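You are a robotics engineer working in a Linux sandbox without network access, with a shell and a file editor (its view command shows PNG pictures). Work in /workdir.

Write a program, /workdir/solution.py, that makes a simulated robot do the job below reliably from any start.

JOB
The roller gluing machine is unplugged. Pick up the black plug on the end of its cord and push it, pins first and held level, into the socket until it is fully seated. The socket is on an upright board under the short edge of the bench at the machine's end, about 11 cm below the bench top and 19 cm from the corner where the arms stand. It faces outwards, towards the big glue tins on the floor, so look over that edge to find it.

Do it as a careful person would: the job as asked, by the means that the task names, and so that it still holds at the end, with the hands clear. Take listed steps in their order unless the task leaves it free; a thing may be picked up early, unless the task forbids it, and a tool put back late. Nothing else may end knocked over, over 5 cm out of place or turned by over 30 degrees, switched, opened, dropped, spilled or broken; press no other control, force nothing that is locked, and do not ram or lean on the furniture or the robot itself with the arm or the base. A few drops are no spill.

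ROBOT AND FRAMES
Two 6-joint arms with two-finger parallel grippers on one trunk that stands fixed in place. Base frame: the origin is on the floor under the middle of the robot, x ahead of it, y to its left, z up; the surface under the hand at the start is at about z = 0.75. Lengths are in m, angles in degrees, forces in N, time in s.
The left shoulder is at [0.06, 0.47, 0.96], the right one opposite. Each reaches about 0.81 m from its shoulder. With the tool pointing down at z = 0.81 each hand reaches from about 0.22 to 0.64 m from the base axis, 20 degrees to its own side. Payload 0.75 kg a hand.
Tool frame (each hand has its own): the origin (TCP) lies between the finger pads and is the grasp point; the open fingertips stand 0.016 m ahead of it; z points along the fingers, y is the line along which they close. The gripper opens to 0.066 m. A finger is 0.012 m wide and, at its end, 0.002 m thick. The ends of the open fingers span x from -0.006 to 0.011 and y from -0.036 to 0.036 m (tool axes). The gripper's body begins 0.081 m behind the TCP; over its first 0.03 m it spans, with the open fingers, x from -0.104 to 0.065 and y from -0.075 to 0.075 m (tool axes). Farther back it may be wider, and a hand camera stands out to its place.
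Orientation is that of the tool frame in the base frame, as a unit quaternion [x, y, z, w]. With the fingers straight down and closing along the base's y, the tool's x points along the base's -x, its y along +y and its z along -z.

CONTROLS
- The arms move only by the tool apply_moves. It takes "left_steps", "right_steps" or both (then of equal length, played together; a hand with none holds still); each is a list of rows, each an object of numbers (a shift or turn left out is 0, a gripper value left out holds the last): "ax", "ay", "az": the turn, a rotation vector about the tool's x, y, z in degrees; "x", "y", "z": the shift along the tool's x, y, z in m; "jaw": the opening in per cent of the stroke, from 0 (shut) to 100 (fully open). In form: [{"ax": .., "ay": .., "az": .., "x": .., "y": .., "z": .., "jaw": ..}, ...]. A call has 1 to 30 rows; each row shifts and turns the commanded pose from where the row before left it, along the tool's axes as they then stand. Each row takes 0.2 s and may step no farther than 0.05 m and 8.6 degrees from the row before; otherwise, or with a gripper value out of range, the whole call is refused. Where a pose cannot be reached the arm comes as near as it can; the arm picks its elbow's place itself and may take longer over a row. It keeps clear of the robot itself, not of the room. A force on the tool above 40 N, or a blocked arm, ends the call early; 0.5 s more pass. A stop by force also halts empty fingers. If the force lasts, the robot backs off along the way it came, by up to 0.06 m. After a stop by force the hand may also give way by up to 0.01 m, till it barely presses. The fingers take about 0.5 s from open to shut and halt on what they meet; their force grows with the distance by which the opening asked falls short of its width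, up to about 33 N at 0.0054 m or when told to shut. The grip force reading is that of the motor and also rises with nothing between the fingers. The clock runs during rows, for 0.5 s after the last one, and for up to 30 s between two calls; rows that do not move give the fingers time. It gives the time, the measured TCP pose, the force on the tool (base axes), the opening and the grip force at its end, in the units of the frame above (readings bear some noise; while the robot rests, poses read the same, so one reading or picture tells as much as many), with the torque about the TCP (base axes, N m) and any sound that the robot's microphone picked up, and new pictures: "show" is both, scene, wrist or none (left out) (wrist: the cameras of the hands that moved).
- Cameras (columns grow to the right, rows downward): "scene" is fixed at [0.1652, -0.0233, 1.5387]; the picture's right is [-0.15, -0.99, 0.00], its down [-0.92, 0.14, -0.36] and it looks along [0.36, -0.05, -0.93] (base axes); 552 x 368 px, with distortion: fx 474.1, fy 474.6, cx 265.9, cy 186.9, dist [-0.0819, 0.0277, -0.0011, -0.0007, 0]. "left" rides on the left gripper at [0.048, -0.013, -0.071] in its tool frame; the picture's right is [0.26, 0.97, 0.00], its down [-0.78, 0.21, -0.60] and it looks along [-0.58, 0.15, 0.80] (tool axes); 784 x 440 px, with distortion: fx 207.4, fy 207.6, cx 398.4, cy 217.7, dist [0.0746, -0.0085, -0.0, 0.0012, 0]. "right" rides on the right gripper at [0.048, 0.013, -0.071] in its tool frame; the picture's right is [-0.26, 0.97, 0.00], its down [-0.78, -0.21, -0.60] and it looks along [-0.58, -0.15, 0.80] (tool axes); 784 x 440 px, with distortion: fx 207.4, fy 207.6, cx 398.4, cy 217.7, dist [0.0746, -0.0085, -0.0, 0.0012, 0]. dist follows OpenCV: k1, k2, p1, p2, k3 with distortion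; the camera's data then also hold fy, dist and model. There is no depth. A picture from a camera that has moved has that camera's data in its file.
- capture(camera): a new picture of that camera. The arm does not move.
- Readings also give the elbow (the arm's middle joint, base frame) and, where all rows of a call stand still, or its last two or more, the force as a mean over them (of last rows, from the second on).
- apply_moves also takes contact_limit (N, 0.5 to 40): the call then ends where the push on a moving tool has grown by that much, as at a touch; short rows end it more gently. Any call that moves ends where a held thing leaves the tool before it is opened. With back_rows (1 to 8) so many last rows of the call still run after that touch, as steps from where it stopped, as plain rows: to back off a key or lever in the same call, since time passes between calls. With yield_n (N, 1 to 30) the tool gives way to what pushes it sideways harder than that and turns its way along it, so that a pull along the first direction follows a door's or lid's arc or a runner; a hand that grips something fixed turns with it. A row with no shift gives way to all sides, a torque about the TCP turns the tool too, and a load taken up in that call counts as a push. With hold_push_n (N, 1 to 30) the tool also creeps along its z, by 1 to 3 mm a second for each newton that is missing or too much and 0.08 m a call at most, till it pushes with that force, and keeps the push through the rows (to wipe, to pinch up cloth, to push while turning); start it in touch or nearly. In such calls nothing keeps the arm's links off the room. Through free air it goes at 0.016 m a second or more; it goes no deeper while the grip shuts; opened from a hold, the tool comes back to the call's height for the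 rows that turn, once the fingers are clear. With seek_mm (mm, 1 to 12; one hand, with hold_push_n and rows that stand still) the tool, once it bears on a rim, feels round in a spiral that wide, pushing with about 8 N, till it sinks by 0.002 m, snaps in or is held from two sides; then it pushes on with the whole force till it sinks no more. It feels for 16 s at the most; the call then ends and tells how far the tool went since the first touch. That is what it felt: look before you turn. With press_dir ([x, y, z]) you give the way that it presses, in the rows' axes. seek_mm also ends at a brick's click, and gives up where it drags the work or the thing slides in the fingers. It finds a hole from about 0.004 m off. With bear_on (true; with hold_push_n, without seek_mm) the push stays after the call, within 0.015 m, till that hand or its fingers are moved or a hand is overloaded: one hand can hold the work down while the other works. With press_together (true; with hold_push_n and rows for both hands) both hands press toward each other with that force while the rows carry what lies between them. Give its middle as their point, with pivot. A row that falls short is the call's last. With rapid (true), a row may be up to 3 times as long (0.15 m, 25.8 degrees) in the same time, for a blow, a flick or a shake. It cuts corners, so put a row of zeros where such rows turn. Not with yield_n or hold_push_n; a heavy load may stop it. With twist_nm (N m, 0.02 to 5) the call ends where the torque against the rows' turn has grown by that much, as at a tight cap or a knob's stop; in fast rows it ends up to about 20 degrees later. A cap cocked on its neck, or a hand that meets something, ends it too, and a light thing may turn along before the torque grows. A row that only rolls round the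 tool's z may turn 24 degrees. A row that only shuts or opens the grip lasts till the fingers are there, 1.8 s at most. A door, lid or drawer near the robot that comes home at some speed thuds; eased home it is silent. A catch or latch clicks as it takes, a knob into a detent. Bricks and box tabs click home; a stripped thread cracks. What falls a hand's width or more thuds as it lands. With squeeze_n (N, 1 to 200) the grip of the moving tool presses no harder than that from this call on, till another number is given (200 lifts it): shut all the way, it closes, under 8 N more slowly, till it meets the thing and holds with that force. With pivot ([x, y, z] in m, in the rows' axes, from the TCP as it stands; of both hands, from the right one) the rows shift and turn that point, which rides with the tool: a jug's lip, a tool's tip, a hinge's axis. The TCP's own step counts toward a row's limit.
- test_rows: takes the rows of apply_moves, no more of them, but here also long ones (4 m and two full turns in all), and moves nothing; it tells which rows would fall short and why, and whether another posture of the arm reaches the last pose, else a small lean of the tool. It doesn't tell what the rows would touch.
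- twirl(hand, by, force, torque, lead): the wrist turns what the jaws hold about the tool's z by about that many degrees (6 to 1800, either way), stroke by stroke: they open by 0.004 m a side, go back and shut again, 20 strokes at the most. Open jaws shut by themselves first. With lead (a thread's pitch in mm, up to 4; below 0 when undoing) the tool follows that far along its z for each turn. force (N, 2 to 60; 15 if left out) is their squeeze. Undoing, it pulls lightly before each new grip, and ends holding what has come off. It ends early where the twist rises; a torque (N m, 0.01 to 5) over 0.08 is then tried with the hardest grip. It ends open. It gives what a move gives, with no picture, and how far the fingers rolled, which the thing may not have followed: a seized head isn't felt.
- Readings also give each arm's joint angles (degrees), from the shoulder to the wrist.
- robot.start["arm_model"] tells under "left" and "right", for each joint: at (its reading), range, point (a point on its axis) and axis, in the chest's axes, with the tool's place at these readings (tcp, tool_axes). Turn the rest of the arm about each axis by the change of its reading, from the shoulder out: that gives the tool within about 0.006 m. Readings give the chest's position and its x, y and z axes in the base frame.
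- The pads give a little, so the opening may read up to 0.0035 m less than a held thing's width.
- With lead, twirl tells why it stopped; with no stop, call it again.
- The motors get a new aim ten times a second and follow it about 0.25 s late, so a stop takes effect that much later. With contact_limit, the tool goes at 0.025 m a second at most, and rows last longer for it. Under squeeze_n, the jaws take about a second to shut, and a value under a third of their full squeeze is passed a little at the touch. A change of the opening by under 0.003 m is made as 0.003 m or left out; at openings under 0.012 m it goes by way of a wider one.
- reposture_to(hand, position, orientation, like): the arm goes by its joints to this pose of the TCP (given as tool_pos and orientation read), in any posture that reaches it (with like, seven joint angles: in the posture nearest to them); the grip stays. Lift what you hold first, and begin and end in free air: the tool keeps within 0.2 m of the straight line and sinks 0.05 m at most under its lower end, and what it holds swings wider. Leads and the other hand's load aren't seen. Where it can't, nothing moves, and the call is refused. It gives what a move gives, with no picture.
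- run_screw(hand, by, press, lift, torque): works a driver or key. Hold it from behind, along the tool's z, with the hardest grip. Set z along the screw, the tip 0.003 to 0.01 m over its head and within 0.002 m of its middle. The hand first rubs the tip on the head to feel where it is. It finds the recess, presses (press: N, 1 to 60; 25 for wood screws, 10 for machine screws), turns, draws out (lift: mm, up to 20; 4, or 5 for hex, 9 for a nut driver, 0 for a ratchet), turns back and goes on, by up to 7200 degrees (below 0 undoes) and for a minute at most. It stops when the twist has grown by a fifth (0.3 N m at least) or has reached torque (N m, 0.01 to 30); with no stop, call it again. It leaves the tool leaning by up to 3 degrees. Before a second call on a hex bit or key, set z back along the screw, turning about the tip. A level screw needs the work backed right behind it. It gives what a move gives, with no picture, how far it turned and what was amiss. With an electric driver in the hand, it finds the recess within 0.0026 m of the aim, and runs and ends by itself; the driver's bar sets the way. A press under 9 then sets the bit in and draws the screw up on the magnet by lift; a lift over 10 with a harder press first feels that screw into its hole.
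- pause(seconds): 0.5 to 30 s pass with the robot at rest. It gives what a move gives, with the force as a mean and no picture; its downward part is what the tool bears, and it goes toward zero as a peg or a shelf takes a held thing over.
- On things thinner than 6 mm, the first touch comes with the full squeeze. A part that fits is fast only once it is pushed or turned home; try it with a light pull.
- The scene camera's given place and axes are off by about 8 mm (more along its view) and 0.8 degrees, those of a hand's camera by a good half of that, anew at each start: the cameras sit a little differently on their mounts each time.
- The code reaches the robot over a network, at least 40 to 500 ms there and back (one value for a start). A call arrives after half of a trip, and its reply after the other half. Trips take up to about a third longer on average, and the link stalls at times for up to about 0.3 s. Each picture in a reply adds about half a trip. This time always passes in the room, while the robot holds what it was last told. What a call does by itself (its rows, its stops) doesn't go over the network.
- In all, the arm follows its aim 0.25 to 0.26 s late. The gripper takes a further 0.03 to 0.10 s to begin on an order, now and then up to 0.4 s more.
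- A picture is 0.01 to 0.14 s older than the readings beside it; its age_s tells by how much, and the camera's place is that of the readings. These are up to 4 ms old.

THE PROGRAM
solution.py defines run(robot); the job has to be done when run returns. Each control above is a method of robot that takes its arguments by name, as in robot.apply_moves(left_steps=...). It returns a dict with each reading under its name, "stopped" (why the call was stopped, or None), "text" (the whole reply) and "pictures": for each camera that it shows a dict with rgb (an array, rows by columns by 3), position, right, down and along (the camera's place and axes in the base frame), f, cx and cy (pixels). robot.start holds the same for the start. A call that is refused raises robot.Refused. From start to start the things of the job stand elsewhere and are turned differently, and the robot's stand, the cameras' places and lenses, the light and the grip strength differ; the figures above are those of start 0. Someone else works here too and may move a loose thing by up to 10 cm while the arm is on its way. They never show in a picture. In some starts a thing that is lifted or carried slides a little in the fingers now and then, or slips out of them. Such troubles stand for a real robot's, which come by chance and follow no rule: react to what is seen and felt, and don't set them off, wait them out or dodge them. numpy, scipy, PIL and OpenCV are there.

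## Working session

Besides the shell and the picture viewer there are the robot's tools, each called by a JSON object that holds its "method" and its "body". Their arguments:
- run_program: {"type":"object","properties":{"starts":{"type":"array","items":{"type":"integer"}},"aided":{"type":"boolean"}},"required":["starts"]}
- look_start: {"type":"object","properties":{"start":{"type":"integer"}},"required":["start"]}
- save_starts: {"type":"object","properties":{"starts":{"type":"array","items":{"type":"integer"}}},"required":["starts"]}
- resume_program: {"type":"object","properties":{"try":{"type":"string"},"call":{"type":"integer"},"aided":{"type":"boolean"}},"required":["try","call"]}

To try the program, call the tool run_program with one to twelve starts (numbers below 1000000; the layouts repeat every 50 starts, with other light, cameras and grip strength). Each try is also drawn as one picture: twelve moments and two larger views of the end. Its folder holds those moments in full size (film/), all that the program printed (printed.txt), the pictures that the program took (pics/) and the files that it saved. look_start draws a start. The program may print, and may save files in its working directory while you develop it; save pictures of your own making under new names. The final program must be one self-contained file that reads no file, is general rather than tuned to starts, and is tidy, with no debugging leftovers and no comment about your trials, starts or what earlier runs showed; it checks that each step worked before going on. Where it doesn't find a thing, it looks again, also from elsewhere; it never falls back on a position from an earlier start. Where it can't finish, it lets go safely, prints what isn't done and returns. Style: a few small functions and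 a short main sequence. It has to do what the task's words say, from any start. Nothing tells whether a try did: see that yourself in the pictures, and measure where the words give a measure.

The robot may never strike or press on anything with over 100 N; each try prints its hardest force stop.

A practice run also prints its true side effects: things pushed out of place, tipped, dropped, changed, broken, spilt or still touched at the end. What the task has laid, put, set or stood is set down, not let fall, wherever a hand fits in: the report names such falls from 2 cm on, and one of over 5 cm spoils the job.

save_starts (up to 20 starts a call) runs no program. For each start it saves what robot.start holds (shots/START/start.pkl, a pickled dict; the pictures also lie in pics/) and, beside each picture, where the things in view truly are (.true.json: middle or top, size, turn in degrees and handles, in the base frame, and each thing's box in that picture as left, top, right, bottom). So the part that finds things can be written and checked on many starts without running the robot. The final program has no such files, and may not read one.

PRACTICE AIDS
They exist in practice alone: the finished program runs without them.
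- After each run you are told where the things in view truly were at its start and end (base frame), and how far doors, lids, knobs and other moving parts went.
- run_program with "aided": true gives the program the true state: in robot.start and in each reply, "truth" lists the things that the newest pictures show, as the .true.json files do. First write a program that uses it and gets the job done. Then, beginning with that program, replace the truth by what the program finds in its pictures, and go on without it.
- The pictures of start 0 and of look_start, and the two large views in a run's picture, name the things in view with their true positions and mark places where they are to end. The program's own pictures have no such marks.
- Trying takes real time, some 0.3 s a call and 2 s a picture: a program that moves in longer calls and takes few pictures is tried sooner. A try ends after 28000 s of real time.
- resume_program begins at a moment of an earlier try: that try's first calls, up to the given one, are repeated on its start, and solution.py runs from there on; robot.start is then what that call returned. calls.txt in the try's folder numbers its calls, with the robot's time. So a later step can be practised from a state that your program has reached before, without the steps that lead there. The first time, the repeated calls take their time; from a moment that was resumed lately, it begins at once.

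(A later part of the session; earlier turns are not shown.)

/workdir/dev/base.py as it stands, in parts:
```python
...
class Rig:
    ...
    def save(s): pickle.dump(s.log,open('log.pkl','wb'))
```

{"method": "run_program", "body": {"starts": [1125,1126,1127,1128,1130,1131,1132,1133,1134,1135,1136,1137]}}

```text
start 1125: the program ran to its end; ended at 138 s after 73 calls; force stops 1, the hardest at 40 N; side effects: none; picture: runs/093_start1125/film.png
truly, at the start (base frame, m): roller gluing machine plug middle [0.415, -0.074, 0.771], turned 102.0 degrees; socket middle [0.43, -0.002, 0.64], turned -180.0 degrees; wooden mallet middle [0.695, -0.316, 0.804], turned 151.0 degrees; tangle of rubber bands middle [0.615, -0.12, 0.769], turned 105.0 degrees; tangle of rubber bands middle [0.637, -0.203, 0.769], turned 105.0 degrees; white work tray middle [0.565, -0.385, 0.765], turned 90.0 degrees
truly, at the end (base frame, m): roller gluing machine plug middle [0.43, 0.012, 0.64], turned 0.0 degrees; socket middle [0.43, -0.002, 0.64], turned -180.0 degrees; tangle of rubber bands middle [0.615, -0.12, 0.769], turned 105.0 degrees; white work tray middle [0.565, -0.385, 0.765], turned 90.0 degrees; roller gluing machine cord middle [0.655, -0.014, 0.573]; batch card middle [0.552, -0.57, 0.759], turned 99.0 degrees; glued block of batch cards middle [0.548, -0.575, 0.755], turned 92.0 degrees; wooden mallet middle [0.695, -0.316, 0.804], turned 151.0 degrees; rubber stamp middle [0.545, -0.7, 0.79], turned 90.0 degrees; rubber band tin middle [0.666, -0.194, 0.769], turned 105.0 degrees; yellow pull ring middle [0.672, -0.459, 0.752], turned 98.0 degrees; glue pot lid middle [0.72, -0.408, 0.834], turned 90.0 degrees; tally sheet middle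 [0.687, -0.557, 0.764], its own corners [[0.773, -0.627, 0.763], [0.782, -0.499, 0.764], [0.602, -0.487, 0.764], [0.593, -0.615, 0.763]], 100% lying open
The plug is seated in the socket.

start 1126: the program ran to its end; ended at 146 s after 79 calls; force stops 0; side effects: none; picture: runs/093_start1126/film.png
truly, at the start (base frame, m): roller gluing machine plug middle [0.494, -0.135, 0.771], turned -157.0 degrees; socket middle [0.48, 0.048, 0.64], turned -180.0 degrees; wooden mallet middle [0.744, -0.266, 0.804], turned 151.0 degrees; white work tray middle [0.615, -0.335, 0.765], turned 90.0 degrees; tangle of rubber bands middle [0.665, -0.07, 0.769], turned 105.0 degrees; tangle of rubber bands middle [0.687, -0.154, 0.769], turned 105.0 degrees; tangle of rubber bands middle [0.709, -0.235, 0.769], turned 105.0 degrees; rubber band tin middle [0.716, -0.145, 0.769], turned 105.0 degrees; tangle of rubber bands middle [0.723, -0.055, 0.769], turned 105.0 degrees; tangle of rubber bands middle [0.745, -0.137, 0.769], turned 105.0 degrees
truly, at the end (base frame, m): roller gluing machine plug middle [0.48, 0.062, 0.64], turned -1.0 degrees; socket middle [0.48, 0.048, 0.64], turned -180.0 degrees; roller gluing machine cord middle [0.698, 0.057, 0.589]; tangle of rubber bands middle [0.665, -0.07, 0.769], turned 105.0 degrees; tangle of rubber bands middle [0.723, -0.055, 0.769], turned 105.0 degrees; batch card middle [0.602, -0.52, 0.759], turned 99.0 degrees; glued block of batch cards middle [0.598, -0.525, 0.755], turned 92.0 degrees; white work tray middle [0.615, -0.335, 0.765], turned 90.0 degrees; rubber stamp middle [0.595, -0.65, 0.79], turned 90.0 degrees; tangle of rubber bands middle [0.687, -0.154, 0.769], turned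 105.0 degrees; rubber band tin middle [0.716, -0.145, 0.769], turned 105.0 degrees; tangle of rubber bands middle [0.745, -0.137, 0.769], turned 105.0 degrees; wooden mallet middle [0.744, -0.266, 0.804], turned 151.0 degrees
The plug is seated in the socket.

start 1127: the program ran to its end; ended at 156 s after 98 calls; force stops 0; side effects: none; picture: runs/093_start1127/film.png
truly, at the start (base frame, m): roller gluing machine plug middle [0.378, -0.165, 0.77], turned 64.0 degrees; socket middle [0.48, -0.052, 0.64], turned -180.0 degrees; wooden mallet middle [0.745, -0.366, 0.804], turned 151.0 degrees; roller gluing machine cord middle [0.621, -0.05, 0.664]; tangle of rubber bands middle [0.665, -0.17, 0.769], turned 105.0 degrees
truly, at the end (base frame, m): roller gluing machine plug middle [0.48, -0.038, 0.64], turned -1.0 degrees; socket middle [0.48, -0.052, 0.64], turned -180.0 degrees; roller gluing machine cord middle [0.695, -0.057, 0.564]; tangle of rubber bands middle [0.723, -0.155, 0.769], turned 105.0 degrees; white work tray middle [0.615, -0.435, 0.765], turned 90.0 degrees; wooden mallet middle [0.745, -0.366, 0.804], turned 151.0 degrees; batch card middle [0.602, -0.62, 0.759], turned 99.0 degrees; glued block of batch cards middle [0.598, -0.625, 0.755], turned 92.0 degrees; rubber band tin middle [0.716, -0.244, 0.769], turned 105.0 degrees
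The plug is seated in the socket.

start 1128: the program ran to its end; ended at 138 s after 78 calls; force stops 0; side effects: none; picture: runs/093_start1128/film.png
truly, at the start (base frame, m): roller gluing machine plug middle [0.326, -0.056, 0.769], turned 26.0 degrees; socket middle [0.43, 0.048, 0.64], turned -180.0 degrees; wooden mallet middle [0.694, -0.266, 0.804], turned 151.0 degrees; white work tray middle [0.565, -0.335, 0.765], turned 90.0 degrees; tangle of rubber bands middle [0.615, -0.07, 0.769], turned 105.0 degrees; tangle of rubber bands middle [0.637, -0.154, 0.769], turned 105.0 degrees
truly, at the end (base frame, m): roller gluing machine plug middle [0.43, 0.062, 0.64], turned 0.0 degrees; socket middle [0.43, 0.048, 0.64], turned -180.0 degrees; tangle of rubber bands middle [0.615, -0.07, 0.769], turned 105.0 degrees; roller gluing machine cord middle [0.648, 0.04, 0.564]; batch card middle [0.552, -0.52, 0.759], turned 99.0 degrees; glued block of batch cards middle [0.548, -0.525, 0.755], turned 92.0 degrees; tangle of rubber bands middle [0.673, -0.055, 0.769], turned 105.0 degrees; white work tray middle [0.565, -0.335, 0.765], turned 90.0 degrees; rubber stamp middle [0.545, -0.65, 0.79], turned 90.0 degrees; wooden mallet middle [0.694, -0.266, 0.804], turned 151.0 degrees; tangle of rubber bands middle [0.637, -0.154, 0.769], turned 105.0 degrees; rubber band tin middle [0.666, -0.145, 0.769], turned 105.0 degrees; yellow pull ring middle [0.671, -0.409, 0.752], turned 98.0 degrees; tangle of rubber bands middle [0.695, -0.137, 0.769], turned 105.0 degrees; glue pot lid middle [0.72, -0.359, 0.834], turned 90.0 degrees; tally sheet middle [0.687, -0.507, 0.764], its own corners [[0.772, -0.577, 0.763], [0.781, -0.45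, 0.764], [0.602, -0.437, 0.764], [0.593, -0.565, 0.763]], 100% lying open
The plug is seated in the socket.

start 1130: the program ran to its end; ended at 130 s after 81 calls; force stops 0; side effects: none; picture: runs/093_start1130/film.png
truly, at the start (base frame, m): roller gluing machine plug middle [0.395, -0.012, 0.766], turned -153.0 degrees; socket middle [0.48, -0.002, 0.64], turned -180.0 degrees; wooden mallet middle [0.744, -0.316, 0.804], turned 151.0 degrees
truly, at the end (base frame, m): roller gluing machine plug middle [0.48, 0.012, 0.64], turned -1.0 degrees; socket middle [0.48, -0.002, 0.64], turned -180.0 degrees; roller gluing machine cord middle [0.671, 0.002, 0.576]; tangle of rubber bands middle [0.665, -0.12, 0.769], turned 105.0 degrees; tangle of rubber bands middle [0.723, -0.105, 0.769], turned 105.0 degrees; white work tray middle [0.615, -0.385, 0.765], turned 90.0 degrees; batch card middle [0.602, -0.57, 0.759], turned 99.0 degrees; glued block of batch cards middle [0.598, -0.575, 0.755], turned 92.0 degrees; tangle of rubber bands middle [0.687, -0.204, 0.769], turned 105.0 degrees; wooden mallet middle [0.744, -0.316, 0.804], turned 151.0 degrees; rubber band tin middle [0.716, -0.195, 0.769], turned 105.0 degrees; rubber stamp middle [0.595, -0.7, 0.79], turned 90.0 degrees; tangle of rubber bands middle [0.745, -0.187, 0.769], turned 105.0 degrees
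The plug is seated in the socket.

start 1131: the program ran to its end; ended at 162 s after 93 calls; force stops 0; side effects: none; picture: runs/093_start1131/film.png
truly, at the start (base frame, m): roller gluing machine plug middle [0.419, -0.185, 0.771], turned 162.0 degrees; socket middle [0.48, -0.052, 0.64], turned -180.0 degrees; wooden mallet middle [0.744, -0.366, 0.804], turned 151.0 degrees; white work tray middle [0.615, -0.435, 0.765], turned 90.0 degrees; tangle of rubber bands middle [0.665, -0.17, 0.769], turned 105.0 degrees; tangle of rubber bands middle [0.687, -0.254, 0.769], turned 105.0 degrees; roller gluing machine cord middle [0.62, -0.047, 0.638]; tangle of rubber bands middle [0.709, -0.335, 0.769], turned 105.0 degrees; rubber band tin middle [0.716, -0.245, 0.769], turned 105.0 degrees; tangle of rubber bands middle [0.723, -0.155, 0.769], turned 105.0 degrees; tangle of rubber bands middle [0.745, -0.237, 0.769], turned 105.0 degrees
truly, at the end (base frame, m): roller gluing machine plug middle [0.48, -0.038, 0.64], turned 0.0 degrees; socket middle [0.48, -0.052, 0.64], turned -180.0 degrees; tangle of rubber bands middle [0.665, -0.17, 0.769], turned 105.0 degrees; roller gluing machine cord middle [0.695, -0.064, 0.573]; tangle of rubber bands middle [0.723, -0.155, 0.769], turned 105.0 degrees; white work tray middle [0.615, -0.435, 0.765], turned 90.0 degrees; wooden mallet middle [0.744, -0.366, 0.804], turned 151.0 degrees; batch card middle [0.602, -0.62, 0.759], turned 99.0 degrees; glued block of batch cards middle [0.598, -0.625, 0.755], turned 92.0 degrees; tangle of rubber bands middle [0.687, -0.254, 0.769], turned 105.0 degrees; rubber band tin middle [0.716, -0.245, 0.769], turned 105.0 degrees; tangle of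 rubber bands middle [0.745, -0.237, 0.769], turned 105.0 degrees
The plug is seated in the socket.

start 1132: the program ran to its end; ended at 131 s after 74 calls; force stops 0; side effects: none; picture: runs/093_start1132/film.png
truly, at the start (base frame, m): roller gluing machine plug middle [0.5, -0.162, 0.771], turned 171.0 degrees; socket middle [0.53, -0.002, 0.64], turned -180.0 degrees; wooden mallet middle [0.794, -0.316, 0.804], turned 151.0 degrees; tangle of rubber bands middle [0.715, -0.12, 0.769], turned 105.0 degrees; white work tray middle [0.665, -0.385, 0.765], turned 90.0 degrees; tangle of rubber bands middle [0.737, -0.204, 0.769], turned 105.0 degrees
truly, at the end (base frame, m): roller gluing machine plug middle [0.53, 0.012, 0.64], turned -1.0 degrees; socket middle [0.53, -0.002, 0.64], turned -180.0 degrees; tangle of rubber bands middle [0.715, -0.12, 0.769], turned 105.0 degrees; roller gluing machine cord middle [0.747, -0.008, 0.576]; tangle of rubber bands middle [0.773, -0.105, 0.769], turned 105.0 degrees; rubber band tin middle [0.766, -0.195, 0.769], turned 105.0 degrees; white work tray middle [0.665, -0.385, 0.765], turned 90.0 degrees; batch card middle [0.652, -0.57, 0.759], turned 99.0 degrees; glued block of batch cards middle [0.648, -0.575, 0.755], turned 92.0 degrees; wooden mallet middle [0.794, -0.316, 0.804], turned 151.0 degrees
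The plug is seated in the socket.

start 1133: the program ran to its end; ended at 158 s after 103 calls; force stops 0; side effects: none; picture: runs/093_start1133/film.png
truly, at the start (base frame, m): roller gluing machine plug middle [0.407, -0.079, 0.771], turned 175.0 degrees; socket middle [0.53, -0.002, 0.64], turned -180.0 degrees; wooden mallet middle [0.794, -0.316, 0.804], turned 151.0 degrees
truly, at the end (base frame, m): roller gluing machine plug middle [0.53, 0.013, 0.64], turned -1.0 degrees; socket middle [0.53, -0.002, 0.64], turned -180.0 degrees; roller gluing machine cord middle [0.725, -0.015, 0.568]; tangle of rubber bands middle [0.715, -0.12, 0.769], turned 105.0 degrees; rubber band tin middle [0.766, -0.195, 0.769], turned 105.0 degrees; white work tray middle [0.665, -0.385, 0.765], turned 90.0 degrees; batch card middle [0.652, -0.57, 0.759], turned 99.0 degrees; glued block of batch cards middle [0.648, -0.575, 0.755], turned 92.0 degrees; wooden mallet middle [0.794, -0.316, 0.804], turned 151.0 degrees
The plug is seated in the socket.

start 1134: the program ran to its end; ended at 321 s after 162 calls; force stops 0; side effects: none; picture: runs/093_start1134/film.png
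truly, at the start (base frame, m): roller gluing machine plug middle [0.436, -0.042, 0.771], turned -11.0 degrees; socket middle [0.48, -0.002, 0.64], turned -180.0 degrees; wooden mallet middle [0.744, -0.316, 0.804], turned 151.0 degrees; tangle of rubber bands middle [0.665, -0.12, 0.769], turned 105.0 degrees; white work tray middle [0.615, -0.385, 0.765], turned 90.0 degrees; tangle of rubber bands middle [0.687, -0.204, 0.769], turned 105.0 degrees; tangle of rubber bands middle [0.709, -0.285, 0.769], turned 105.0 degrees; rubber band tin middle [0.716, -0.195, 0.769], turned 105.0 degrees; tangle of rubber bands middle [0.723, -0.105, 0.769], turned 105.0 degrees; tangle of rubber bands middle [0.745, -0.187, 0.769], turned 105.0 degrees
truly, at the end (base frame, m): roller gluing machine plug middle [0.48, 0.012, 0.64], turned 1.0 degrees; socket middle [0.48, -0.002, 0.64], turned -180.0 degrees; roller gluing machine cord middle [0.677, -0.013, 0.555]; tangle of rubber bands middle [0.665, -0.12, 0.769], turned 105.0 degrees; tangle of rubber bands middle [0.723, -0.105, 0.769], turned 105.0 degrees; white work tray middle [0.615, -0.385, 0.765], turned 90.0 degrees; batch card middle [0.602, -0.57, 0.759], turned 99.0 degrees; glued block of batch cards middle [0.598, -0.575, 0.755], turned 92.0 degrees; wooden mallet middle [0.744, -0.316, 0.804], turned 151.0 degrees; tangle of rubber bands middle [0.687, -0.204, 0.769], turned 105.0 degrees; rubber band tin middle [0.716, -0.195, 0.769], turned 105.0 degrees; tangle of rubber bands middle [0.745, -0.187, 0.769], turned 105.0 degrees
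Once more: the plug had to be put within better reach.
Once more: the plug left the right hand.
The plug is seated in the socket.

start 1135: the program ran to its end; ended at 134 s after 84 calls; force stops 0; side effects: none; picture: runs/093_start1135/film.png
truly, at the start (base frame, m): roller gluing machine plug middle [0.463, -0.051, 0.769], turned 13.0 degrees; socket middle [0.48, 0.048, 0.64], turned -180.0 degrees; wooden mallet middle [0.745, -0.266, 0.804], turned 151.0 degrees; white work tray middle [0.615, -0.335, 0.765], turned 90.0 degrees; tangle of rubber bands middle [0.665, -0.07, 0.769], turned 105.0 degrees; tangle of rubber bands middle [0.687, -0.153, 0.769], turned 105.0 degrees; tangle of rubber bands middle [0.709, -0.234, 0.769], turned 105.0 degrees; rubber band tin middle [0.716, -0.144, 0.769], turned 105.0 degrees; tangle of rubber bands middle [0.745, -0.137, 0.769], turned 105.0 degrees; tangle of rubber bands middle [0.723, -0.055, 0.769], turned 105.0 degrees; tangle of rubber bands middle [0.767, -0.219, 0.769], turned 105.0 degrees
truly, at the end (base frame, m): roller gluing machine plug middle [0.48, 0.062, 0.64], turned 1.0 degrees; socket middle [0.48, 0.048, 0.64], turned -180.0 degrees; tangle of rubber bands middle [0.665, -0.07, 0.769], turned 105.0 degrees; roller gluing machine cord middle [0.706, 0.039, 0.568]; tangle of rubber bands middle [0.723, -0.055, 0.769], turned 105.0 degrees; batch card middle [0.602, -0.52, 0.759], turned 99.0 degrees; glued block of batch cards middle [0.598, -0.525, 0.755], turned 92.0 degrees; white work tray middle [0.615, -0.335, 0.765], turned 90.0 degrees; rubber stamp middle [0.595, -0.65, 0.79], turned 90.0 degrees; tangle of rubber bands middle [0.687, -0.153, 0.769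], turned 105.0 degrees; rubber band tin middle [0.716, -0.144, 0.769], turned 105.0 degrees; tangle of rubber bands middle [0.745, -0.137, 0.769], turned 105.0 degrees; wooden mallet middle [0.745, -0.266, 0.804], turned 151.0 degrees
The plug is seated in the socket.

start 1136: the program ran to its end; ended at 121 s after 80 calls; force stops 0; side effects: none; picture: runs/093_start1136/film.png
truly, at the start (base frame, m): roller gluing machine plug middle [0.415, -0.125, 0.771], turned 162.0 degrees; socket middle [0.43, -0.002, 0.64], turned -180.0 degrees; wooden mallet middle [0.695, -0.316, 0.804], turned 151.0 degrees; white work tray middle [0.565, -0.385, 0.765], turned 90.0 degrees; tangle of rubber bands middle [0.615, -0.12, 0.769], turned 105.0 degrees; tangle of rubber bands middle [0.637, -0.203, 0.769], turned 105.0 degrees; tangle of rubber bands middle [0.659, -0.284, 0.769], turned 105.0 degrees; rubber band tin middle [0.666, -0.194, 0.769], turned 105.0 degrees
truly, at the end (base frame, m): roller gluing machine plug middle [0.43, 0.012, 0.64], turned 0.0 degrees; socket middle [0.43, -0.002, 0.64], turned -180.0 degrees; tangle of rubber bands middle [0.615, -0.12, 0.769], turned 105.0 degrees; roller gluing machine cord middle [0.65, -0.008, 0.574]; white work tray middle [0.565, -0.385, 0.765], turned 90.0 degrees; batch card middle [0.552, -0.57, 0.759], turned 99.0 degrees; glued block of batch cards middle [0.548, -0.575, 0.755], turned 92.0 degrees; tangle of rubber bands middle [0.673, -0.105, 0.769], turned 105.0 degrees; wooden mallet middle [0.695, -0.316, 0.804], turned 151.0 degrees; rubber stamp middle [0.545, -0.7, 0.79], turned 90.0 degrees; tangle of rubber bands middle [0.637, -0.203, 0.769], turned 105.0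 degrees; yellow pull ring middle [0.672, -0.459, 0.752], turned 98.0 degrees; rubber band tin middle [0.666, -0.194, 0.769], turned 105.0 degrees; glue pot lid middle [0.72, -0.408, 0.834], turned 90.0 degrees; tangle of rubber bands middle [0.659, -0.284, 0.769], turned 105.0 degrees; tangle of rubber bands middle [0.695, -0.187, 0.769], turned 105.0 degrees
The plug is seated in the socket.

start 1137: the program ran to its end; ended at 140 s after 82 calls; force stops 0; side effects: none; picture: runs/093_start1137/film.png
truly, at the start (base frame, m): roller gluing machine plug middle [0.582, -0.006, 0.771], turned 119.0 degrees; socket middle [0.53, 0.048, 0.64], turned -180.0 degrees; wooden mallet middle [0.794, -0.266, 0.804], turned 151.0 degrees; white work tray middle [0.665, -0.335, 0.765], turned 90.0 degrees; tangle of rubber bands middle [0.715, -0.07, 0.769], turned 105.0 degrees; tangle of rubber bands middle [0.737, -0.154, 0.769], turned 105.0 degrees; tangle of rubber bands middle [0.759, -0.235, 0.769], turned 105.0 degrees; rubber band tin middle [0.766, -0.145, 0.769], turned 105.0 degrees; tangle of rubber bands middle [0.773, -0.055, 0.769], turned 105.0 degrees
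truly, at the end (base frame, m): roller gluing machine plug middle [0.53, 0.062, 0.64], turned 0.0 degrees; socket middle [0.53, 0.048, 0.64], turned -180.0 degrees; tangle of rubber bands middle [0.715, -0.07, 0.769], turned 105.0 degrees; roller gluing machine cord middle [0.755, 0.035, 0.572]; tangle of rubber bands middle [0.773, -0.055, 0.769], turned 105.0 degrees; batch card middle [0.652, -0.52, 0.759], turned 99.0 degrees; glued block of batch cards middle [0.648, -0.525, 0.755], turned 92.0 degrees; tangle of rubber bands middle [0.737, -0.154, 0.769], turned 105.0 degrees; rubber band tin middle [0.766, -0.145, 0.769], turned 105.0 degrees; white work tray middle [0.665, -0.335, 0.765], turned 90.0 degrees; tangle of rubber bands middle [0.795, -0.137, 0.769], turned 105.0 degrees; rubber stamp middle [0.645, -0.65, 0.79], turned 90.0 degrees; wooden mallet middle [0.794, -0.266, 0.804], turned 151.0 degrees
The plug is seated in the socket.
```

{"method": "run_program", "body": {"starts": [40,41,42,43,44,45,46,47,48,49]}}

```text
start 40: the program ran to its end; ended at 262 s after 150 calls; force stops 0; side effects: none; picture: runs/094_start40/film.png
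truly, at the start (base frame, m): roller gluing machine plug middle [0.489, 0.012, 0.771], turned -128.0 degrees; socket middle [0.53, 0.048, 0.64], turned -180.0 degrees; wooden mallet middle [0.794, -0.266, 0.804], turned 151.0 degrees
truly, at the end (base frame, m): roller gluing machine plug middle [0.53, 0.062, 0.64], turned 0.0 degrees; socket middle [0.53, 0.048, 0.64], turned -180.0 degrees; roller gluing machine cord middle [0.698, 0.064, 0.628]; batch card middle [0.652, -0.52, 0.759], turned 99.0 degrees; glued block of batch cards middle [0.648, -0.525, 0.755], turned 92.0 degrees; rubber band tin middle [0.766, -0.145, 0.769], turned 105.0 degrees; white work tray middle [0.665, -0.335, 0.765], turned 90.0 degrees; rubber stamp middle [0.645, -0.65, 0.79], turned 90.0 degrees; wooden mallet middle [0.794, -0.266, 0.804], turned 151.0 degrees
Once more: the plug left the right hand.
Once more: the plug left the right hand.
The plug is seated in the socket.

start 41: the program ran to its end; ended at 144 s after 84 calls; force stops 1, the hardest at 40 N; side effects: none; picture: runs/094_start41/film.png
truly, at the start (base frame, m): roller gluing machine plug middle [0.485, -0.035, 0.771], turned -150.0 degrees; socket middle [0.48, 0.048, 0.64], turned -180.0 degrees; wooden mallet middle [0.744, -0.266, 0.804], turned 151.0 degrees; tangle of rubber bands middle [0.665, -0.07, 0.769], turned 105.0 degrees; white work tray middle [0.615, -0.335, 0.765], turned 90.0 degrees
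truly, at the end (base frame, m): roller gluing machine plug middle [0.48, 0.062, 0.64], turned -1.0 degrees; socket middle [0.48, 0.048, 0.64], turned -180.0 degrees; roller gluing machine cord middle [0.687, 0.051, 0.582]; tangle of rubber bands middle [0.665, -0.07, 0.769], turned 105.0 degrees; tangle of rubber bands middle [0.723, -0.055, 0.769], turned 105.0 degrees; batch card middle [0.602, -0.52, 0.759], turned 99.0 degrees; glued block of batch cards middle [0.598, -0.525, 0.755], turned 92.0 degrees; white work tray middle [0.615, -0.335, 0.765], turned 90.0 degrees; rubber stamp middle [0.595, -0.65, 0.79], turned 90.0 degrees; tangle of rubber bands middle [0.687, -0.154, 0.769], turned 105.0 degrees; rubber band tin middle [0.716, -0.145, 0.769], turned 105.0 degrees; tangle of rubber bands middle [0.745, -0.137, 0.769], turned 105.0 degrees; wooden mallet middle [0.744, -0.266, 0.804], turned 151.0 degrees
The plug is seated in the socket.

start 42: the program ran to its end; ended at 161 s after 78 calls; force stops 0; side effects: none; picture: runs/094_start42/film.png
truly, at the start (base frame, m): roller gluing machine plug middle [0.469, -0.169, 0.769], turned 17.0 degrees; socket middle [0.48, -0.002, 0.64], turned -180.0 degrees; wooden mallet middle [0.744, -0.316, 0.804], turned 151.0 degrees; white work tray middle [0.615, -0.385, 0.765], turned 90.0 degrees; tangle of rubber bands middle [0.687, -0.204, 0.769], turned 105.0 degrees; tangle of rubber bands middle [0.709, -0.285, 0.769], turned 105.0 degrees; tangle of rubber bands middle [0.665, -0.12, 0.769], turned 105.0 degrees; rubber band tin middle [0.716, -0.195, 0.769], turned 105.0 degrees; glue pot lid middle [0.77, -0.409, 0.834], turned 90.0 degrees; batch card middle [0.602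, -0.57, 0.759], turned 99.0 degrees; tangle of rubber bands middle [0.745, -0.187, 0.769], turned 105.0 degrees; tangle of rubber bands middle [0.767, -0.269, 0.769], turned 105.0 degrees; yellow pull ring middle [0.721, -0.459, 0.752], turned 98.0 degrees; yellow glue pot middle [0.77, -0.409, 0.793], turned 90.0 degrees; tangle of rubber bands middle [0.723, -0.105, 0.769], turned 105.0 degrees
truly, at the end (base frame, m): roller gluing machine plug middle [0.48, 0.012, 0.64], turned -1.0 degrees; socket middle [0.48, -0.002, 0.64], turned -180.0 degrees; roller gluing machine cord middle [0.697, 0.012, 0.574]; tangle of rubber bands middle [0.665, -0.12, 0.769], turned 105.0 degrees; tangle of rubber bands middle [0.723, -0.105, 0.769], turned 105.0 degrees; white work tray middle [0.615, -0.385, 0.765], turned 90.0 degrees; batch card middle [0.602, -0.57, 0.759], turned 99.0 degrees; glued block of batch cards middle [0.598, -0.575, 0.755], turned 92.0 degrees; tangle of rubber bands middle [0.687, -0.204, 0.769], turned 105.0 degrees; wooden mallet middle [0.744, -0.316, 0.804], turned 151.0 degrees; rubber band tin middle [0.716, -0.195, 0.769], turned 105.0 degrees; tangle of rubber bands middle [0.745, -0.187, 0.769], turned 105.0 degrees
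The plug is seated in the socket.

start 43: the program ran to its end; ended at 131 s after 78 calls; force stops 0; side effects: none; picture: runs/094_start43/film.png
truly, at the start (base frame, m): roller gluing machine plug middle [0.526, -0.132, 0.77], turned 2.0 degrees; socket middle [0.48, -0.052, 0.64], turned -180.0 degrees; wooden mallet middle [0.744, -0.366, 0.804], turned 151.0 degrees; white work tray middle [0.615, -0.435, 0.765], turned 90.0 degrees; tangle of rubber bands middle [0.665, -0.17, 0.769], turned 105.0 degrees; tangle of rubber bands middle [0.687, -0.254, 0.769], turned 105.0 degrees; tangle of rubber bands middle [0.709, -0.335, 0.769], turned 105.0 degrees; rubber band tin middle [0.716, -0.245, 0.769], turned 105.0 degrees; tangle of rubber bands middle [0.723, -0.155, 0.769], turned 105.0 degrees; tangle of rubber bands middle [0.745, -0.237, 0.769], turned 105.0 degrees; tangle of rubber bands middle [0.767, -0.319, 0.769], turned 105.0 degrees
truly, at the end (base frame, m): roller gluing machine plug middle [0.48, -0.038, 0.64], turned 0.0 degrees; socket middle [0.48, -0.052, 0.64], turned -180.0 degrees; roller gluing machine cord middle [0.691, -0.05, 0.57]; tangle of rubber bands middle [0.665, -0.17, 0.769], turned 105.0 degrees; white work tray middle [0.615, -0.435, 0.765], turned 90.0 degrees; wooden mallet middle [0.744, -0.366, 0.804], turned 151.0 degrees; batch card middle [0.602, -0.62, 0.759], turned 99.0 degrees; glued block of batch cards middle [0.598, -0.625, 0.755], turned 92.0 degrees; rubber band tin middle [0.716, -0.245, 0.769], turned 105.0 degrees
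The plug is seated in the socket.

start 44: the program ran to its end; ended at 136 s after 83 calls; force stops 1, the hardest at 40 N; side effects: none; picture: runs/094_start44/film.png
truly, at the start (base frame, m): roller gluing machine plug middle [0.435, -0.155, 0.771], turned -145.0 degrees; socket middle [0.43, -0.002, 0.64], turned -180.0 degrees; wooden mallet middle [0.694, -0.316, 0.804], turned 151.0 degrees; tangle of rubber bands middle [0.615, -0.12, 0.769], turned 105.0 degrees; tangle of rubber bands middle [0.637, -0.204, 0.769], turned 105.0 degrees; white work tray middle [0.565, -0.385, 0.765], turned 90.0 degrees; tangle of rubber bands middle [0.659, -0.285, 0.769], turned 105.0 degrees; rubber band tin middle [0.666, -0.195, 0.769], turned 105.0 degrees; tangle of rubber bands middle [0.673, -0.105, 0.769], turned 105.0 degrees; roller gluing machine cord middle [0.565, -0.004, 0.649]; tangle of rubber bands middle [0.695, -0.187, 0.769], turned 105.0 degrees; tangle of rubber bands middle [0.717, -0.269, 0.769], turned 105.0 degrees; glue pot lid middle [0.72, -0.409, 0.834], turned 90.0 degrees
truly, at the end (base frame, m): roller gluing machine plug middle [0.43, 0.012, 0.64], turned -1.0 degrees; socket middle [0.43, -0.002, 0.64], turned -180.0 degrees; roller gluing machine cord middle [0.634, 0.001, 0.604]; tangle of rubber bands middle [0.615, -0.12, 0.769], turned 105.0 degrees; white work tray middle [0.565, -0.385, 0.765], turned 90.0 degrees; batch card middle [0.552, -0.57, 0.759], turned 99.0 degrees; glued block of batch cards middle [0.548, -0.575, 0.755], turned 92.0 degrees; tangle of rubber bands middle [0.673, -0.105, 0.769], turned 105.0 degrees; wooden mallet middle [0.694, -0.316, 0.804], turned 151.0 degrees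; rubber stamp middle [0.545, -0.7, 0.79], turned 90.0 degrees; tangle of rubber bands middle [0.637, -0.204, 0.769], turned 105.0 degrees; rubber band tin middle [0.666, -0.195, 0.769], turned 105.0 degrees; yellow pull ring middle [0.671, -0.459, 0.752], turned 98.0 degrees; glue pot lid middle [0.72, -0.409, 0.834], turned 90.0 degrees; tangle of rubber bands middle [0.695, -0.187, 0.769], turned 105.0 degrees; tangle of rubber bands middle [0.659, -0.285, 0.769], turned 105.0 degrees
The plug is seated in the socket.

start 45: the program ran to its end; ended at 132 s after 79 calls; force stops 0; side effects: none; picture: runs/094_start45/film.png
truly, at the start (base frame, m): roller gluing machine plug middle [0.49, -0.121, 0.771], turned 152.0 degrees; socket middle [0.43, -0.002, 0.64], turned -180.0 degrees; wooden mallet middle [0.695, -0.316, 0.804], turned 151.0 degrees; white work tray middle [0.565, -0.385, 0.765], turned 90.0 degrees; tangle of rubber bands middle [0.615, -0.12, 0.769], turned 105.0 degrees; tangle of rubber bands middle [0.637, -0.203, 0.769], turned 105.0 degrees; tangle of rubber bands middle [0.659, -0.284, 0.769], turned 105.0 degrees; rubber band tin middle [0.666, -0.194, 0.769], turned 105.0 degrees; tangle of rubber bands middle [0.673, -0.105, 0.769], turned 105.0 degrees; tangle of rubber bands middle [0.695, -0.187, 0.769], turned 105.0 degrees
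truly, at the end (base frame, m): roller gluing machine plug middle [0.43, 0.012, 0.64], turned 0.0 degrees; socket middle [0.43, -0.002, 0.64], turned -180.0 degrees; tangle of rubber bands middle [0.615, -0.12, 0.769], turned 105.0 degrees; roller gluing machine cord middle [0.657, -0.002, 0.575]; white work tray middle [0.565, -0.385, 0.765], turned 90.0 degrees; batch card middle [0.552, -0.57, 0.759], turned 99.0 degrees; glued block of batch cards middle [0.548, -0.575, 0.755], turned 92.0 degrees; tangle of rubber bands middle [0.673, -0.105, 0.769], turned 105.0 degrees; wooden mallet middle [0.695, -0.316, 0.804], turned 151.0 degrees; rubber band tin middle [0.666, -0.194, 0.769], turned 105.0 degrees; yellow pull ring middle [0.672, -0.459, 0.752], turned 98.0 degrees; glue pot lid middle [0.72, -0.408, 0.834], turned 90.0 degrees; tangle of rubber bands middle [0.659, -0.284, 0.769], turned 105.0 degrees; tally sheet middle [0.687, -0.557, 0.764], its own corners [[0.773, -0.627, 0.763], [0.782, -0.499, 0.764], [0.602, -0.487, 0.764], [0.593, -0.615, 0.763]], 100% lying open; yellow glue pot middle [0.72, -0.408, 0.793], turned 90.0 degrees
The plug is seated in the socket.

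start 46: the program ran to its end; ended at 153 s after 102 calls; force stops 0; side effects: none; picture: runs/094_start46/film.png
truly, at the start (base frame, m): roller gluing machine plug middle [0.4, -0.047, 0.771], turned -25.0 degrees; socket middle [0.48, 0.048, 0.64], turned -180.0 degrees; wooden mallet middle [0.745, -0.266, 0.804], turned 151.0 degrees; white work tray middle [0.615, -0.335, 0.765], turned 90.0 degrees; tangle of rubber bands middle [0.665, -0.07, 0.769], turned 105.0 degrees; tangle of rubber bands middle [0.687, -0.153, 0.769], turned 105.0 degrees; tangle of rubber bands middle [0.709, -0.234, 0.769], turned 105.0 degrees; rubber band tin middle [0.716, -0.144, 0.769], turned 105.0 degrees; tangle of rubber bands middle [0.745, -0.137, 0.769], turned 105.0 degrees; tangle of rubber bands middle [0.723, -0.055, 0.769], turned 105.0 degrees; roller gluing machine cord middle [0.587, 0.04, 0.685]; tangle of rubber bands middle [0.767, -0.219, 0.769], turned 105.0 degrees
truly, at the end (base frame, m): roller gluing machine plug middle [0.48, 0.063, 0.64], turned 2.0 degrees; socket middle [0.48, 0.048, 0.64], turned -180.0 degrees; roller gluing machine cord middle [0.673, 0.057, 0.545]; tangle of rubber bands middle [0.665, -0.07, 0.769], turned 105.0 degrees; tangle of rubber bands middle [0.723, -0.055, 0.769], turned 105.0 degrees; batch card middle [0.602, -0.52, 0.759], turned 99.0 degrees; glued block of batch cards middle [0.598, -0.525, 0.755], turned 92.0 degrees; white work tray middle [0.615, -0.335, 0.765], turned 90.0 degrees; rubber stamp middle [0.595, -0.65, 0.79], turned 90.0 degrees; rubber band tin middle [0.716, -0.144, 0.769], turned 105.0 degrees; wooden mallet middle [0.745, -0.266, 0.804], turned 151.0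 degrees
The plug is seated in the socket.

start 47: the program ran to its end; ended at 132 s after 86 calls; force stops 0; side effects: none; picture: runs/094_start47/film.png
truly, at the start (base frame, m): roller gluing machine plug middle [0.366, -0.087, 0.771], turned 63.0 degrees; socket middle [0.43, -0.052, 0.64], turned -180.0 degrees; wooden mallet middle [0.694, -0.366, 0.804], turned 151.0 degrees; white work tray middle [0.565, -0.435, 0.765], turned 90.0 degrees; tangle of rubber bands middle [0.615, -0.17, 0.769], turned 105.0 degrees; tangle of rubber bands middle [0.637, -0.254, 0.769], turned 105.0 degrees; tangle of rubber bands middle [0.659, -0.335, 0.769], turned 105.0 degrees; rubber band tin middle [0.666, -0.245, 0.769], turned 105.0 degrees; tangle of rubber bands middle [0.695, -0.237, 0.769], turned 105.0 degrees; tangle of rubber bands middle [0.673, -0.155, 0.769], turned 105.0 degrees
truly, at the end (base frame, m): roller gluing machine plug middle [0.43, -0.038, 0.64], turned 0.0 degrees; socket middle [0.43, -0.052, 0.64], turned -180.0 degrees; tangle of rubber bands middle [0.615, -0.17, 0.769], turned 105.0 degrees; white work tray middle [0.565, -0.435, 0.765], turned 90.0 degrees; roller gluing machine cord middle [0.652, -0.07, 0.576]; wooden mallet middle [0.694, -0.366, 0.804], turned 151.0 degrees; tangle of rubber bands middle [0.673, -0.155, 0.769], turned 105.0 degrees; batch card middle [0.552, -0.62, 0.759], turned 99.0 degrees; glued block of batch cards middle [0.548, -0.625, 0.755], turned 92.0 degrees; tangle of rubber bands middle [0.637, -0.254, 0.769], turned 105.0 degrees; tangle of rubber bands middle [0.659, -0.335, 0.769], turned 105.0 degrees; rubber band tin middle [0.666, -0.245, 0.769], turned 105.0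 degrees; glue pot lid middle [0.72, -0.459, 0.834], turned 90.0 degrees; yellow pull ring middle [0.671, -0.509, 0.752], turned 98.0 degrees; tangle of rubber bands middle [0.695, -0.237, 0.769], turned 105.0 degrees; yellow glue pot middle [0.72, -0.459, 0.793], turned 90.0 degrees
The plug is seated in the socket.

start 48: the program ran to its end; ended at 214 s after 138 calls; force stops 1, the hardest at 40 N; side effects: none; picture: runs/094_start48/film.png
truly, at the start (base frame, m): roller gluing machine plug middle [0.418, -0.053, 0.769], turned -43.0 degrees; socket middle [0.48, -0.002, 0.64], turned -180.0 degrees; wooden mallet middle [0.744, -0.316, 0.804], turned 151.0 degrees; tangle of rubber bands middle [0.665, -0.12, 0.769], turned 105.0 degrees; tangle of rubber bands middle [0.687, -0.204, 0.769], turned 105.0 degrees; white work tray middle [0.615, -0.385, 0.765], turned 90.0 degrees; tangle of rubber bands middle [0.709, -0.285, 0.769], turned 105.0 degrees; rubber band tin middle [0.716, -0.195, 0.769], turned 105.0 degrees; tangle of rubber bands middle [0.723, -0.105, 0.769], turned 105.0 degrees; roller gluing machine cord middle [0.572, 0.001, 0.659]; tangle of rubber bands middle [0.745, -0.187, 0.769], turned 105.0 degrees
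truly, at the end (base frame, m): roller gluing machine plug middle [0.48, 0.012, 0.64], turned -1.0 degrees; socket middle [0.48, -0.002, 0.64], turned -180.0 degrees; roller gluing machine cord middle [0.604, 0.019, 0.686]; tangle of rubber bands middle [0.665, -0.12, 0.769], turned 105.0 degrees; tangle of rubber bands middle [0.723, -0.105, 0.769], turned 105.0 degrees; white work tray middle [0.615, -0.385, 0.765], turned 90.0 degrees; batch card middle [0.602, -0.57, 0.759], turned 99.0 degrees; glued block of batch cards middle [0.598, -0.575, 0.755], turned 92.0 degrees; wooden mallet middle [0.744, -0.316, 0.804], turned 151.0 degrees; rubber band tin middle [0.716, -0.195, 0.769], turned 105.0 degrees
Once more: the plug is not where it should be.
The plug is seated in the socket.

start 49: the program ran to its end; ended at 154 s after 78 calls; force stops 0; side effects: none; picture: runs/094_start49/film.png
truly, at the start (base frame, m): roller gluing machine plug middle [0.459, -0.084, 0.77], turned 44.0 degrees; socket middle [0.53, 0.048, 0.64], turned -180.0 degrees; wooden mallet middle [0.795, -0.266, 0.804], turned 151.0 degrees; white work tray middle [0.665, -0.335, 0.765], turned 90.0 degrees
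truly, at the end (base frame, m): roller gluing machine plug middle [0.53, 0.063, 0.64], turned -1.0 degrees; socket middle [0.53, 0.048, 0.64], turned -180.0 degrees; tangle of rubber bands middle [0.715, -0.07, 0.769], turned 105.0 degrees; roller gluing machine cord middle [0.748, 0.052, 0.57]; tangle of rubber bands middle [0.773, -0.055, 0.769], turned 105.0 degrees; batch card middle [0.652, -0.52, 0.759], turned 99.0 degrees; glued block of batch cards middle [0.648, -0.525, 0.755], turned 92.0 degrees; rubber band tin middle [0.766, -0.144, 0.769], turned 105.0 degrees; white work tray middle [0.665, -0.335, 0.765], turned 90.0 degrees; rubber stamp middle [0.645, -0.65, 0.79], turned 90.0 degrees; wooden mallet middle [0.795, -0.266, 0.804], turned 151.0 degrees
The plug is seated in the socket.
```

```bash
cd /workdir && md5sum solution.py; ls runs/094_start48; head -5 runs/094_start48/calls.txt | cut -c1-200; for s in 40 41 44 48; do echo == $s; grep -n -i "stop\|left the tool\|snap\|thud" runs/094_start$s/calls.txt | cut -c1-220; wc -l < runs/094_start$s/calls.txt; done; ls runs/094_start48/film | head -30; ls runs/094_start48/pics | grep png | tr '\n' ' '
```

```text
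5c362db13217f27f75e6986b3e2efbf8  solution.py
calls.txt
film
film.png
pics
printed.txt
solution.py
1 2.3 s apply_moves
2 6.9 s apply_moves
3 7.7 s apply_moves
4 8.9 s capture
5 12.7 s apply_moves
== 40
150
== 41
84
== 44
83
== 48
138
00_0s.png
01_21s.png
02_32s.png
03_49s.png
04_70s.png
05_89s.png
06_102s.png
07_120s.png
08_145s.png
09_171s.png
10_190s.png
11_214s.png
000_left.png 000_right.png 000_scene.png 004_left.png 005_scene.png 007_right.png 015_left.png 018_left.png 021_left.png 028_left.png 042_left.png 043_scene.png 045_right.png 049_right.png 052_right.png 062_left.png 064_left.png 067_left.png 074_left.png 081_left.png 087_left.png 091_left.png 094_left.png 097_left.png 099_left.png 101_left.png 103_left.png 105_left.png 108_left.png 110_left.png 112_left.png 114_left.png 117_left.png 119_left.png 121_left.png 123_left.png 125_left.png 128_left.png 133_left.png 136_left.png 150_left.png 152_left.png 163_left.png 
```

View /workdir/runs/094_start48/film.png

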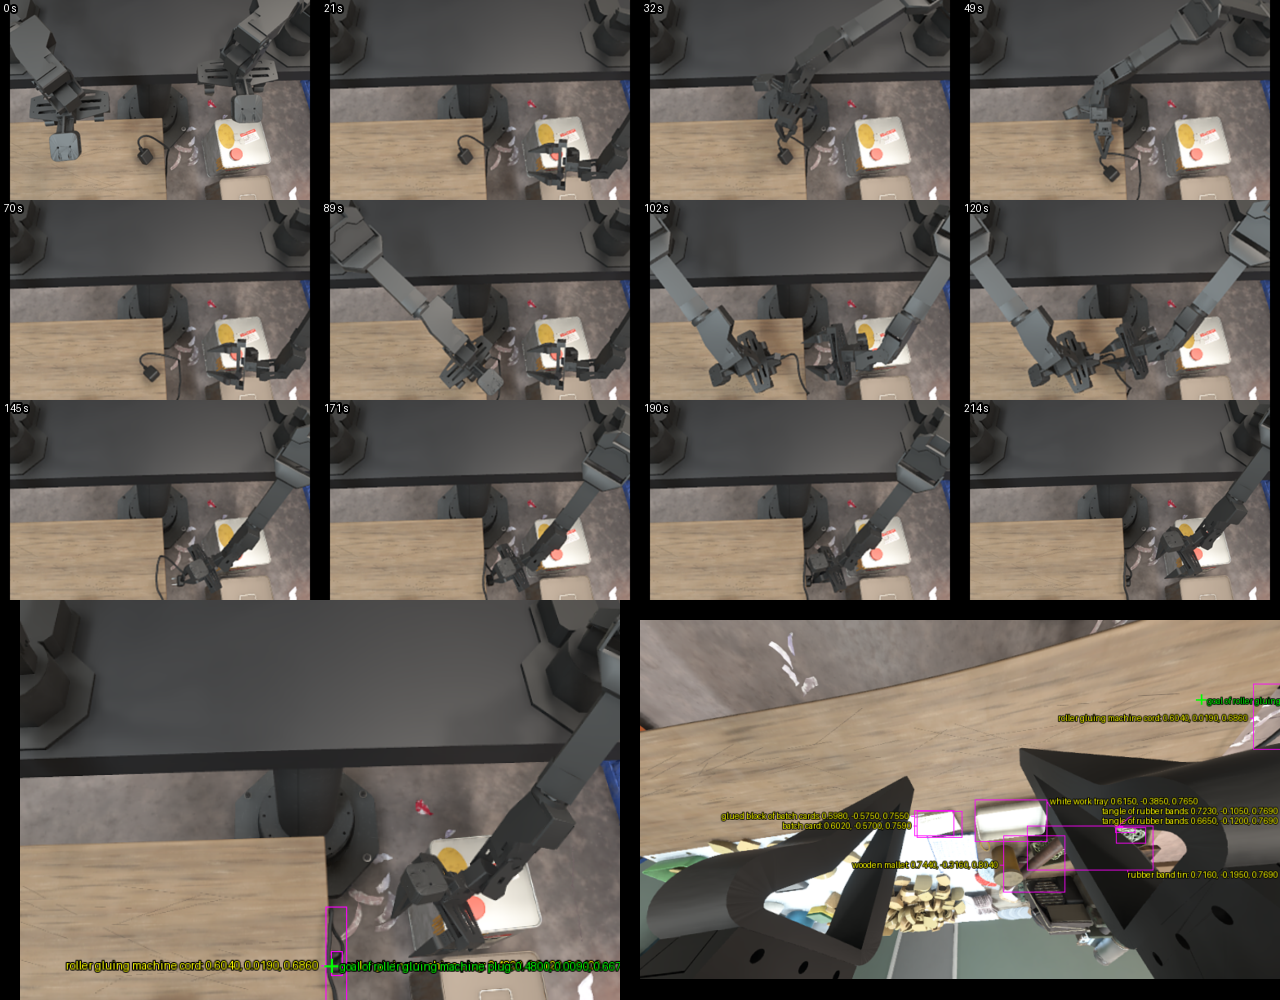

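View /workdir/runs/094_start40/film.png

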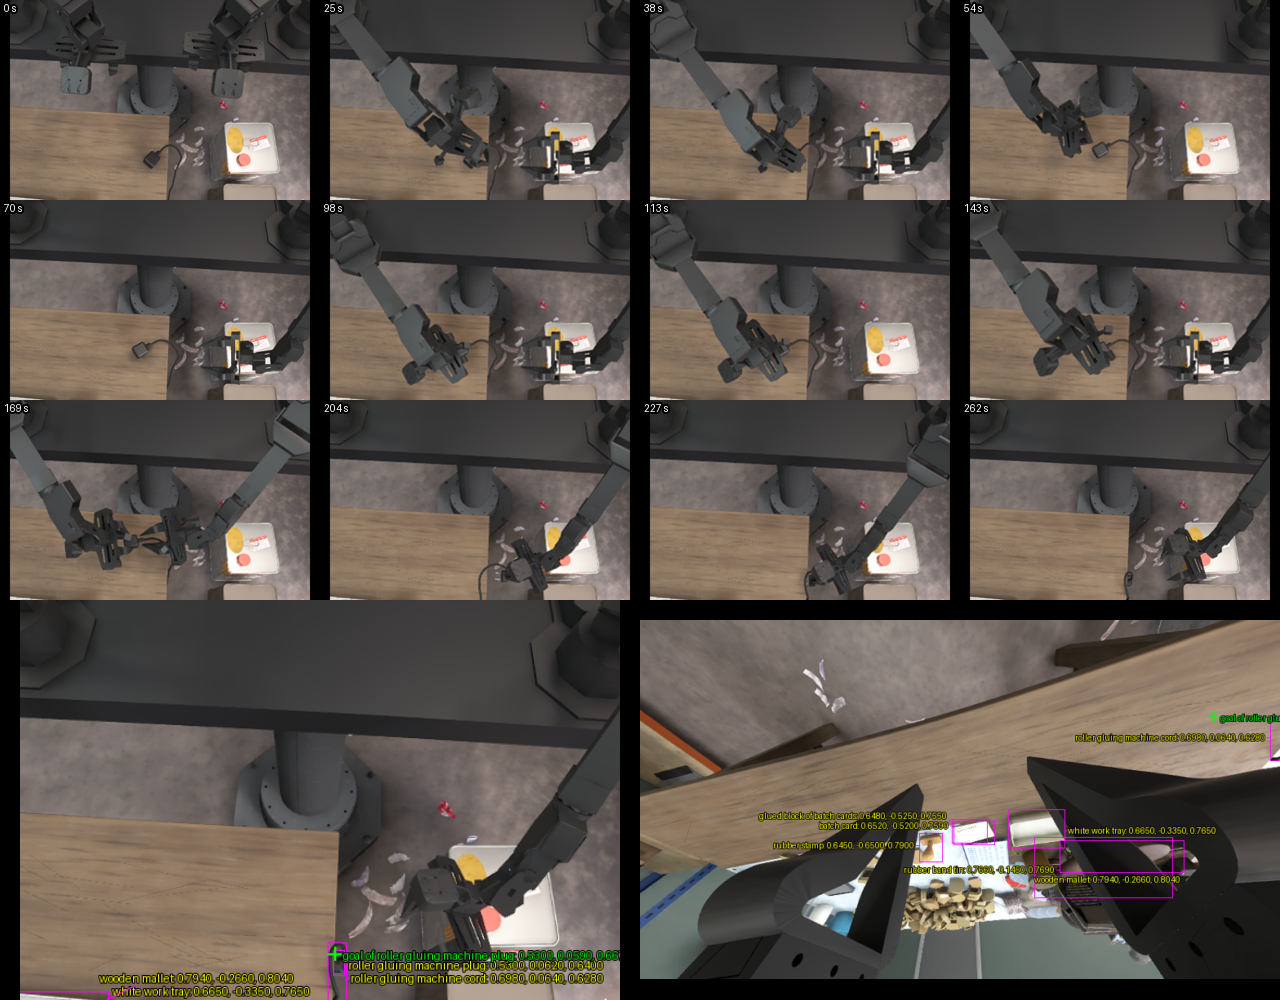

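```bash
cd /workdir && python - <<'EOF'
from PIL import Image, ImageDraw
import glob
W=Image.new('RGB',(1500,600))
for i,s in enumerate(range(40,50)):
    f=sorted(glob.glob(f'runs/094_start{s}/pics/*_left.png'))[-1]
    im=Image.open(f).convert('RGB').crop((300,100,500,300)).resize((300,300),Image.LANCZOS)
    ImageDraw.Draw(im).text((4,4),str(s),fill=(255,255,0))
    W.paste(im,(i%5*300,i//5*300))
W.save('/tmp/a.png')
W=Image.new('RGB',(1568,440))
for i,n in enumerate(('021','028')):
    W.paste(Image.open(f'runs/094_start48/pics/{n}_left.png').convert('RGB'),(i*784,0))
W.save('/tmp/b.png')
EOF
cat runs/094_start48/pics/028_left.json | head -c 500; echo; sed -n 14,34p runs/094_start48/calls.txt | tr '\n' ';'; cat runs/094_start48/printed.txt
```

```text
{"position": [0.3365, -0.0013, 0.8096], "right": [0.4752, 0.3957, 0.7858], "down": [-0.3969, -0.7007, 0.5929], "along": [0.7853, -0.5936, -0.1759], "f": 207.4, "cx": 398.4, "cy": 217.7, "fy": 207.6, "dist": [0.0746, -0.0085, -0.0, 0.0012, 0], "model": "radial", "age_s": 0.036}
14 36.5 s apply_moves;15 38.2 s apply_moves;16 39.1 s apply_moves;17 42.8 s apply_moves;18 43.6 s apply_moves;19 45.1 s apply_moves;20 46.7 s apply_moves;21 48.1 s apply_moves;22 48.9 s apply_moves;23 52.1 s apply_moves;24 53.5 s apply_moves;25 54.9 s apply_moves;26 59.9 s apply_moves;27 61.1 s apply_moves;28 62.5 s apply_moves;29 63.5 s apply_moves;30 64.9 s apply_moves;31 69.5 s apply_moves;32 70.3 s apply_moves;33 71.3 s capture;34 75.0 s apply_moves;Once more: the plug is not where it should be.
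The plug is seated in the socket.
```

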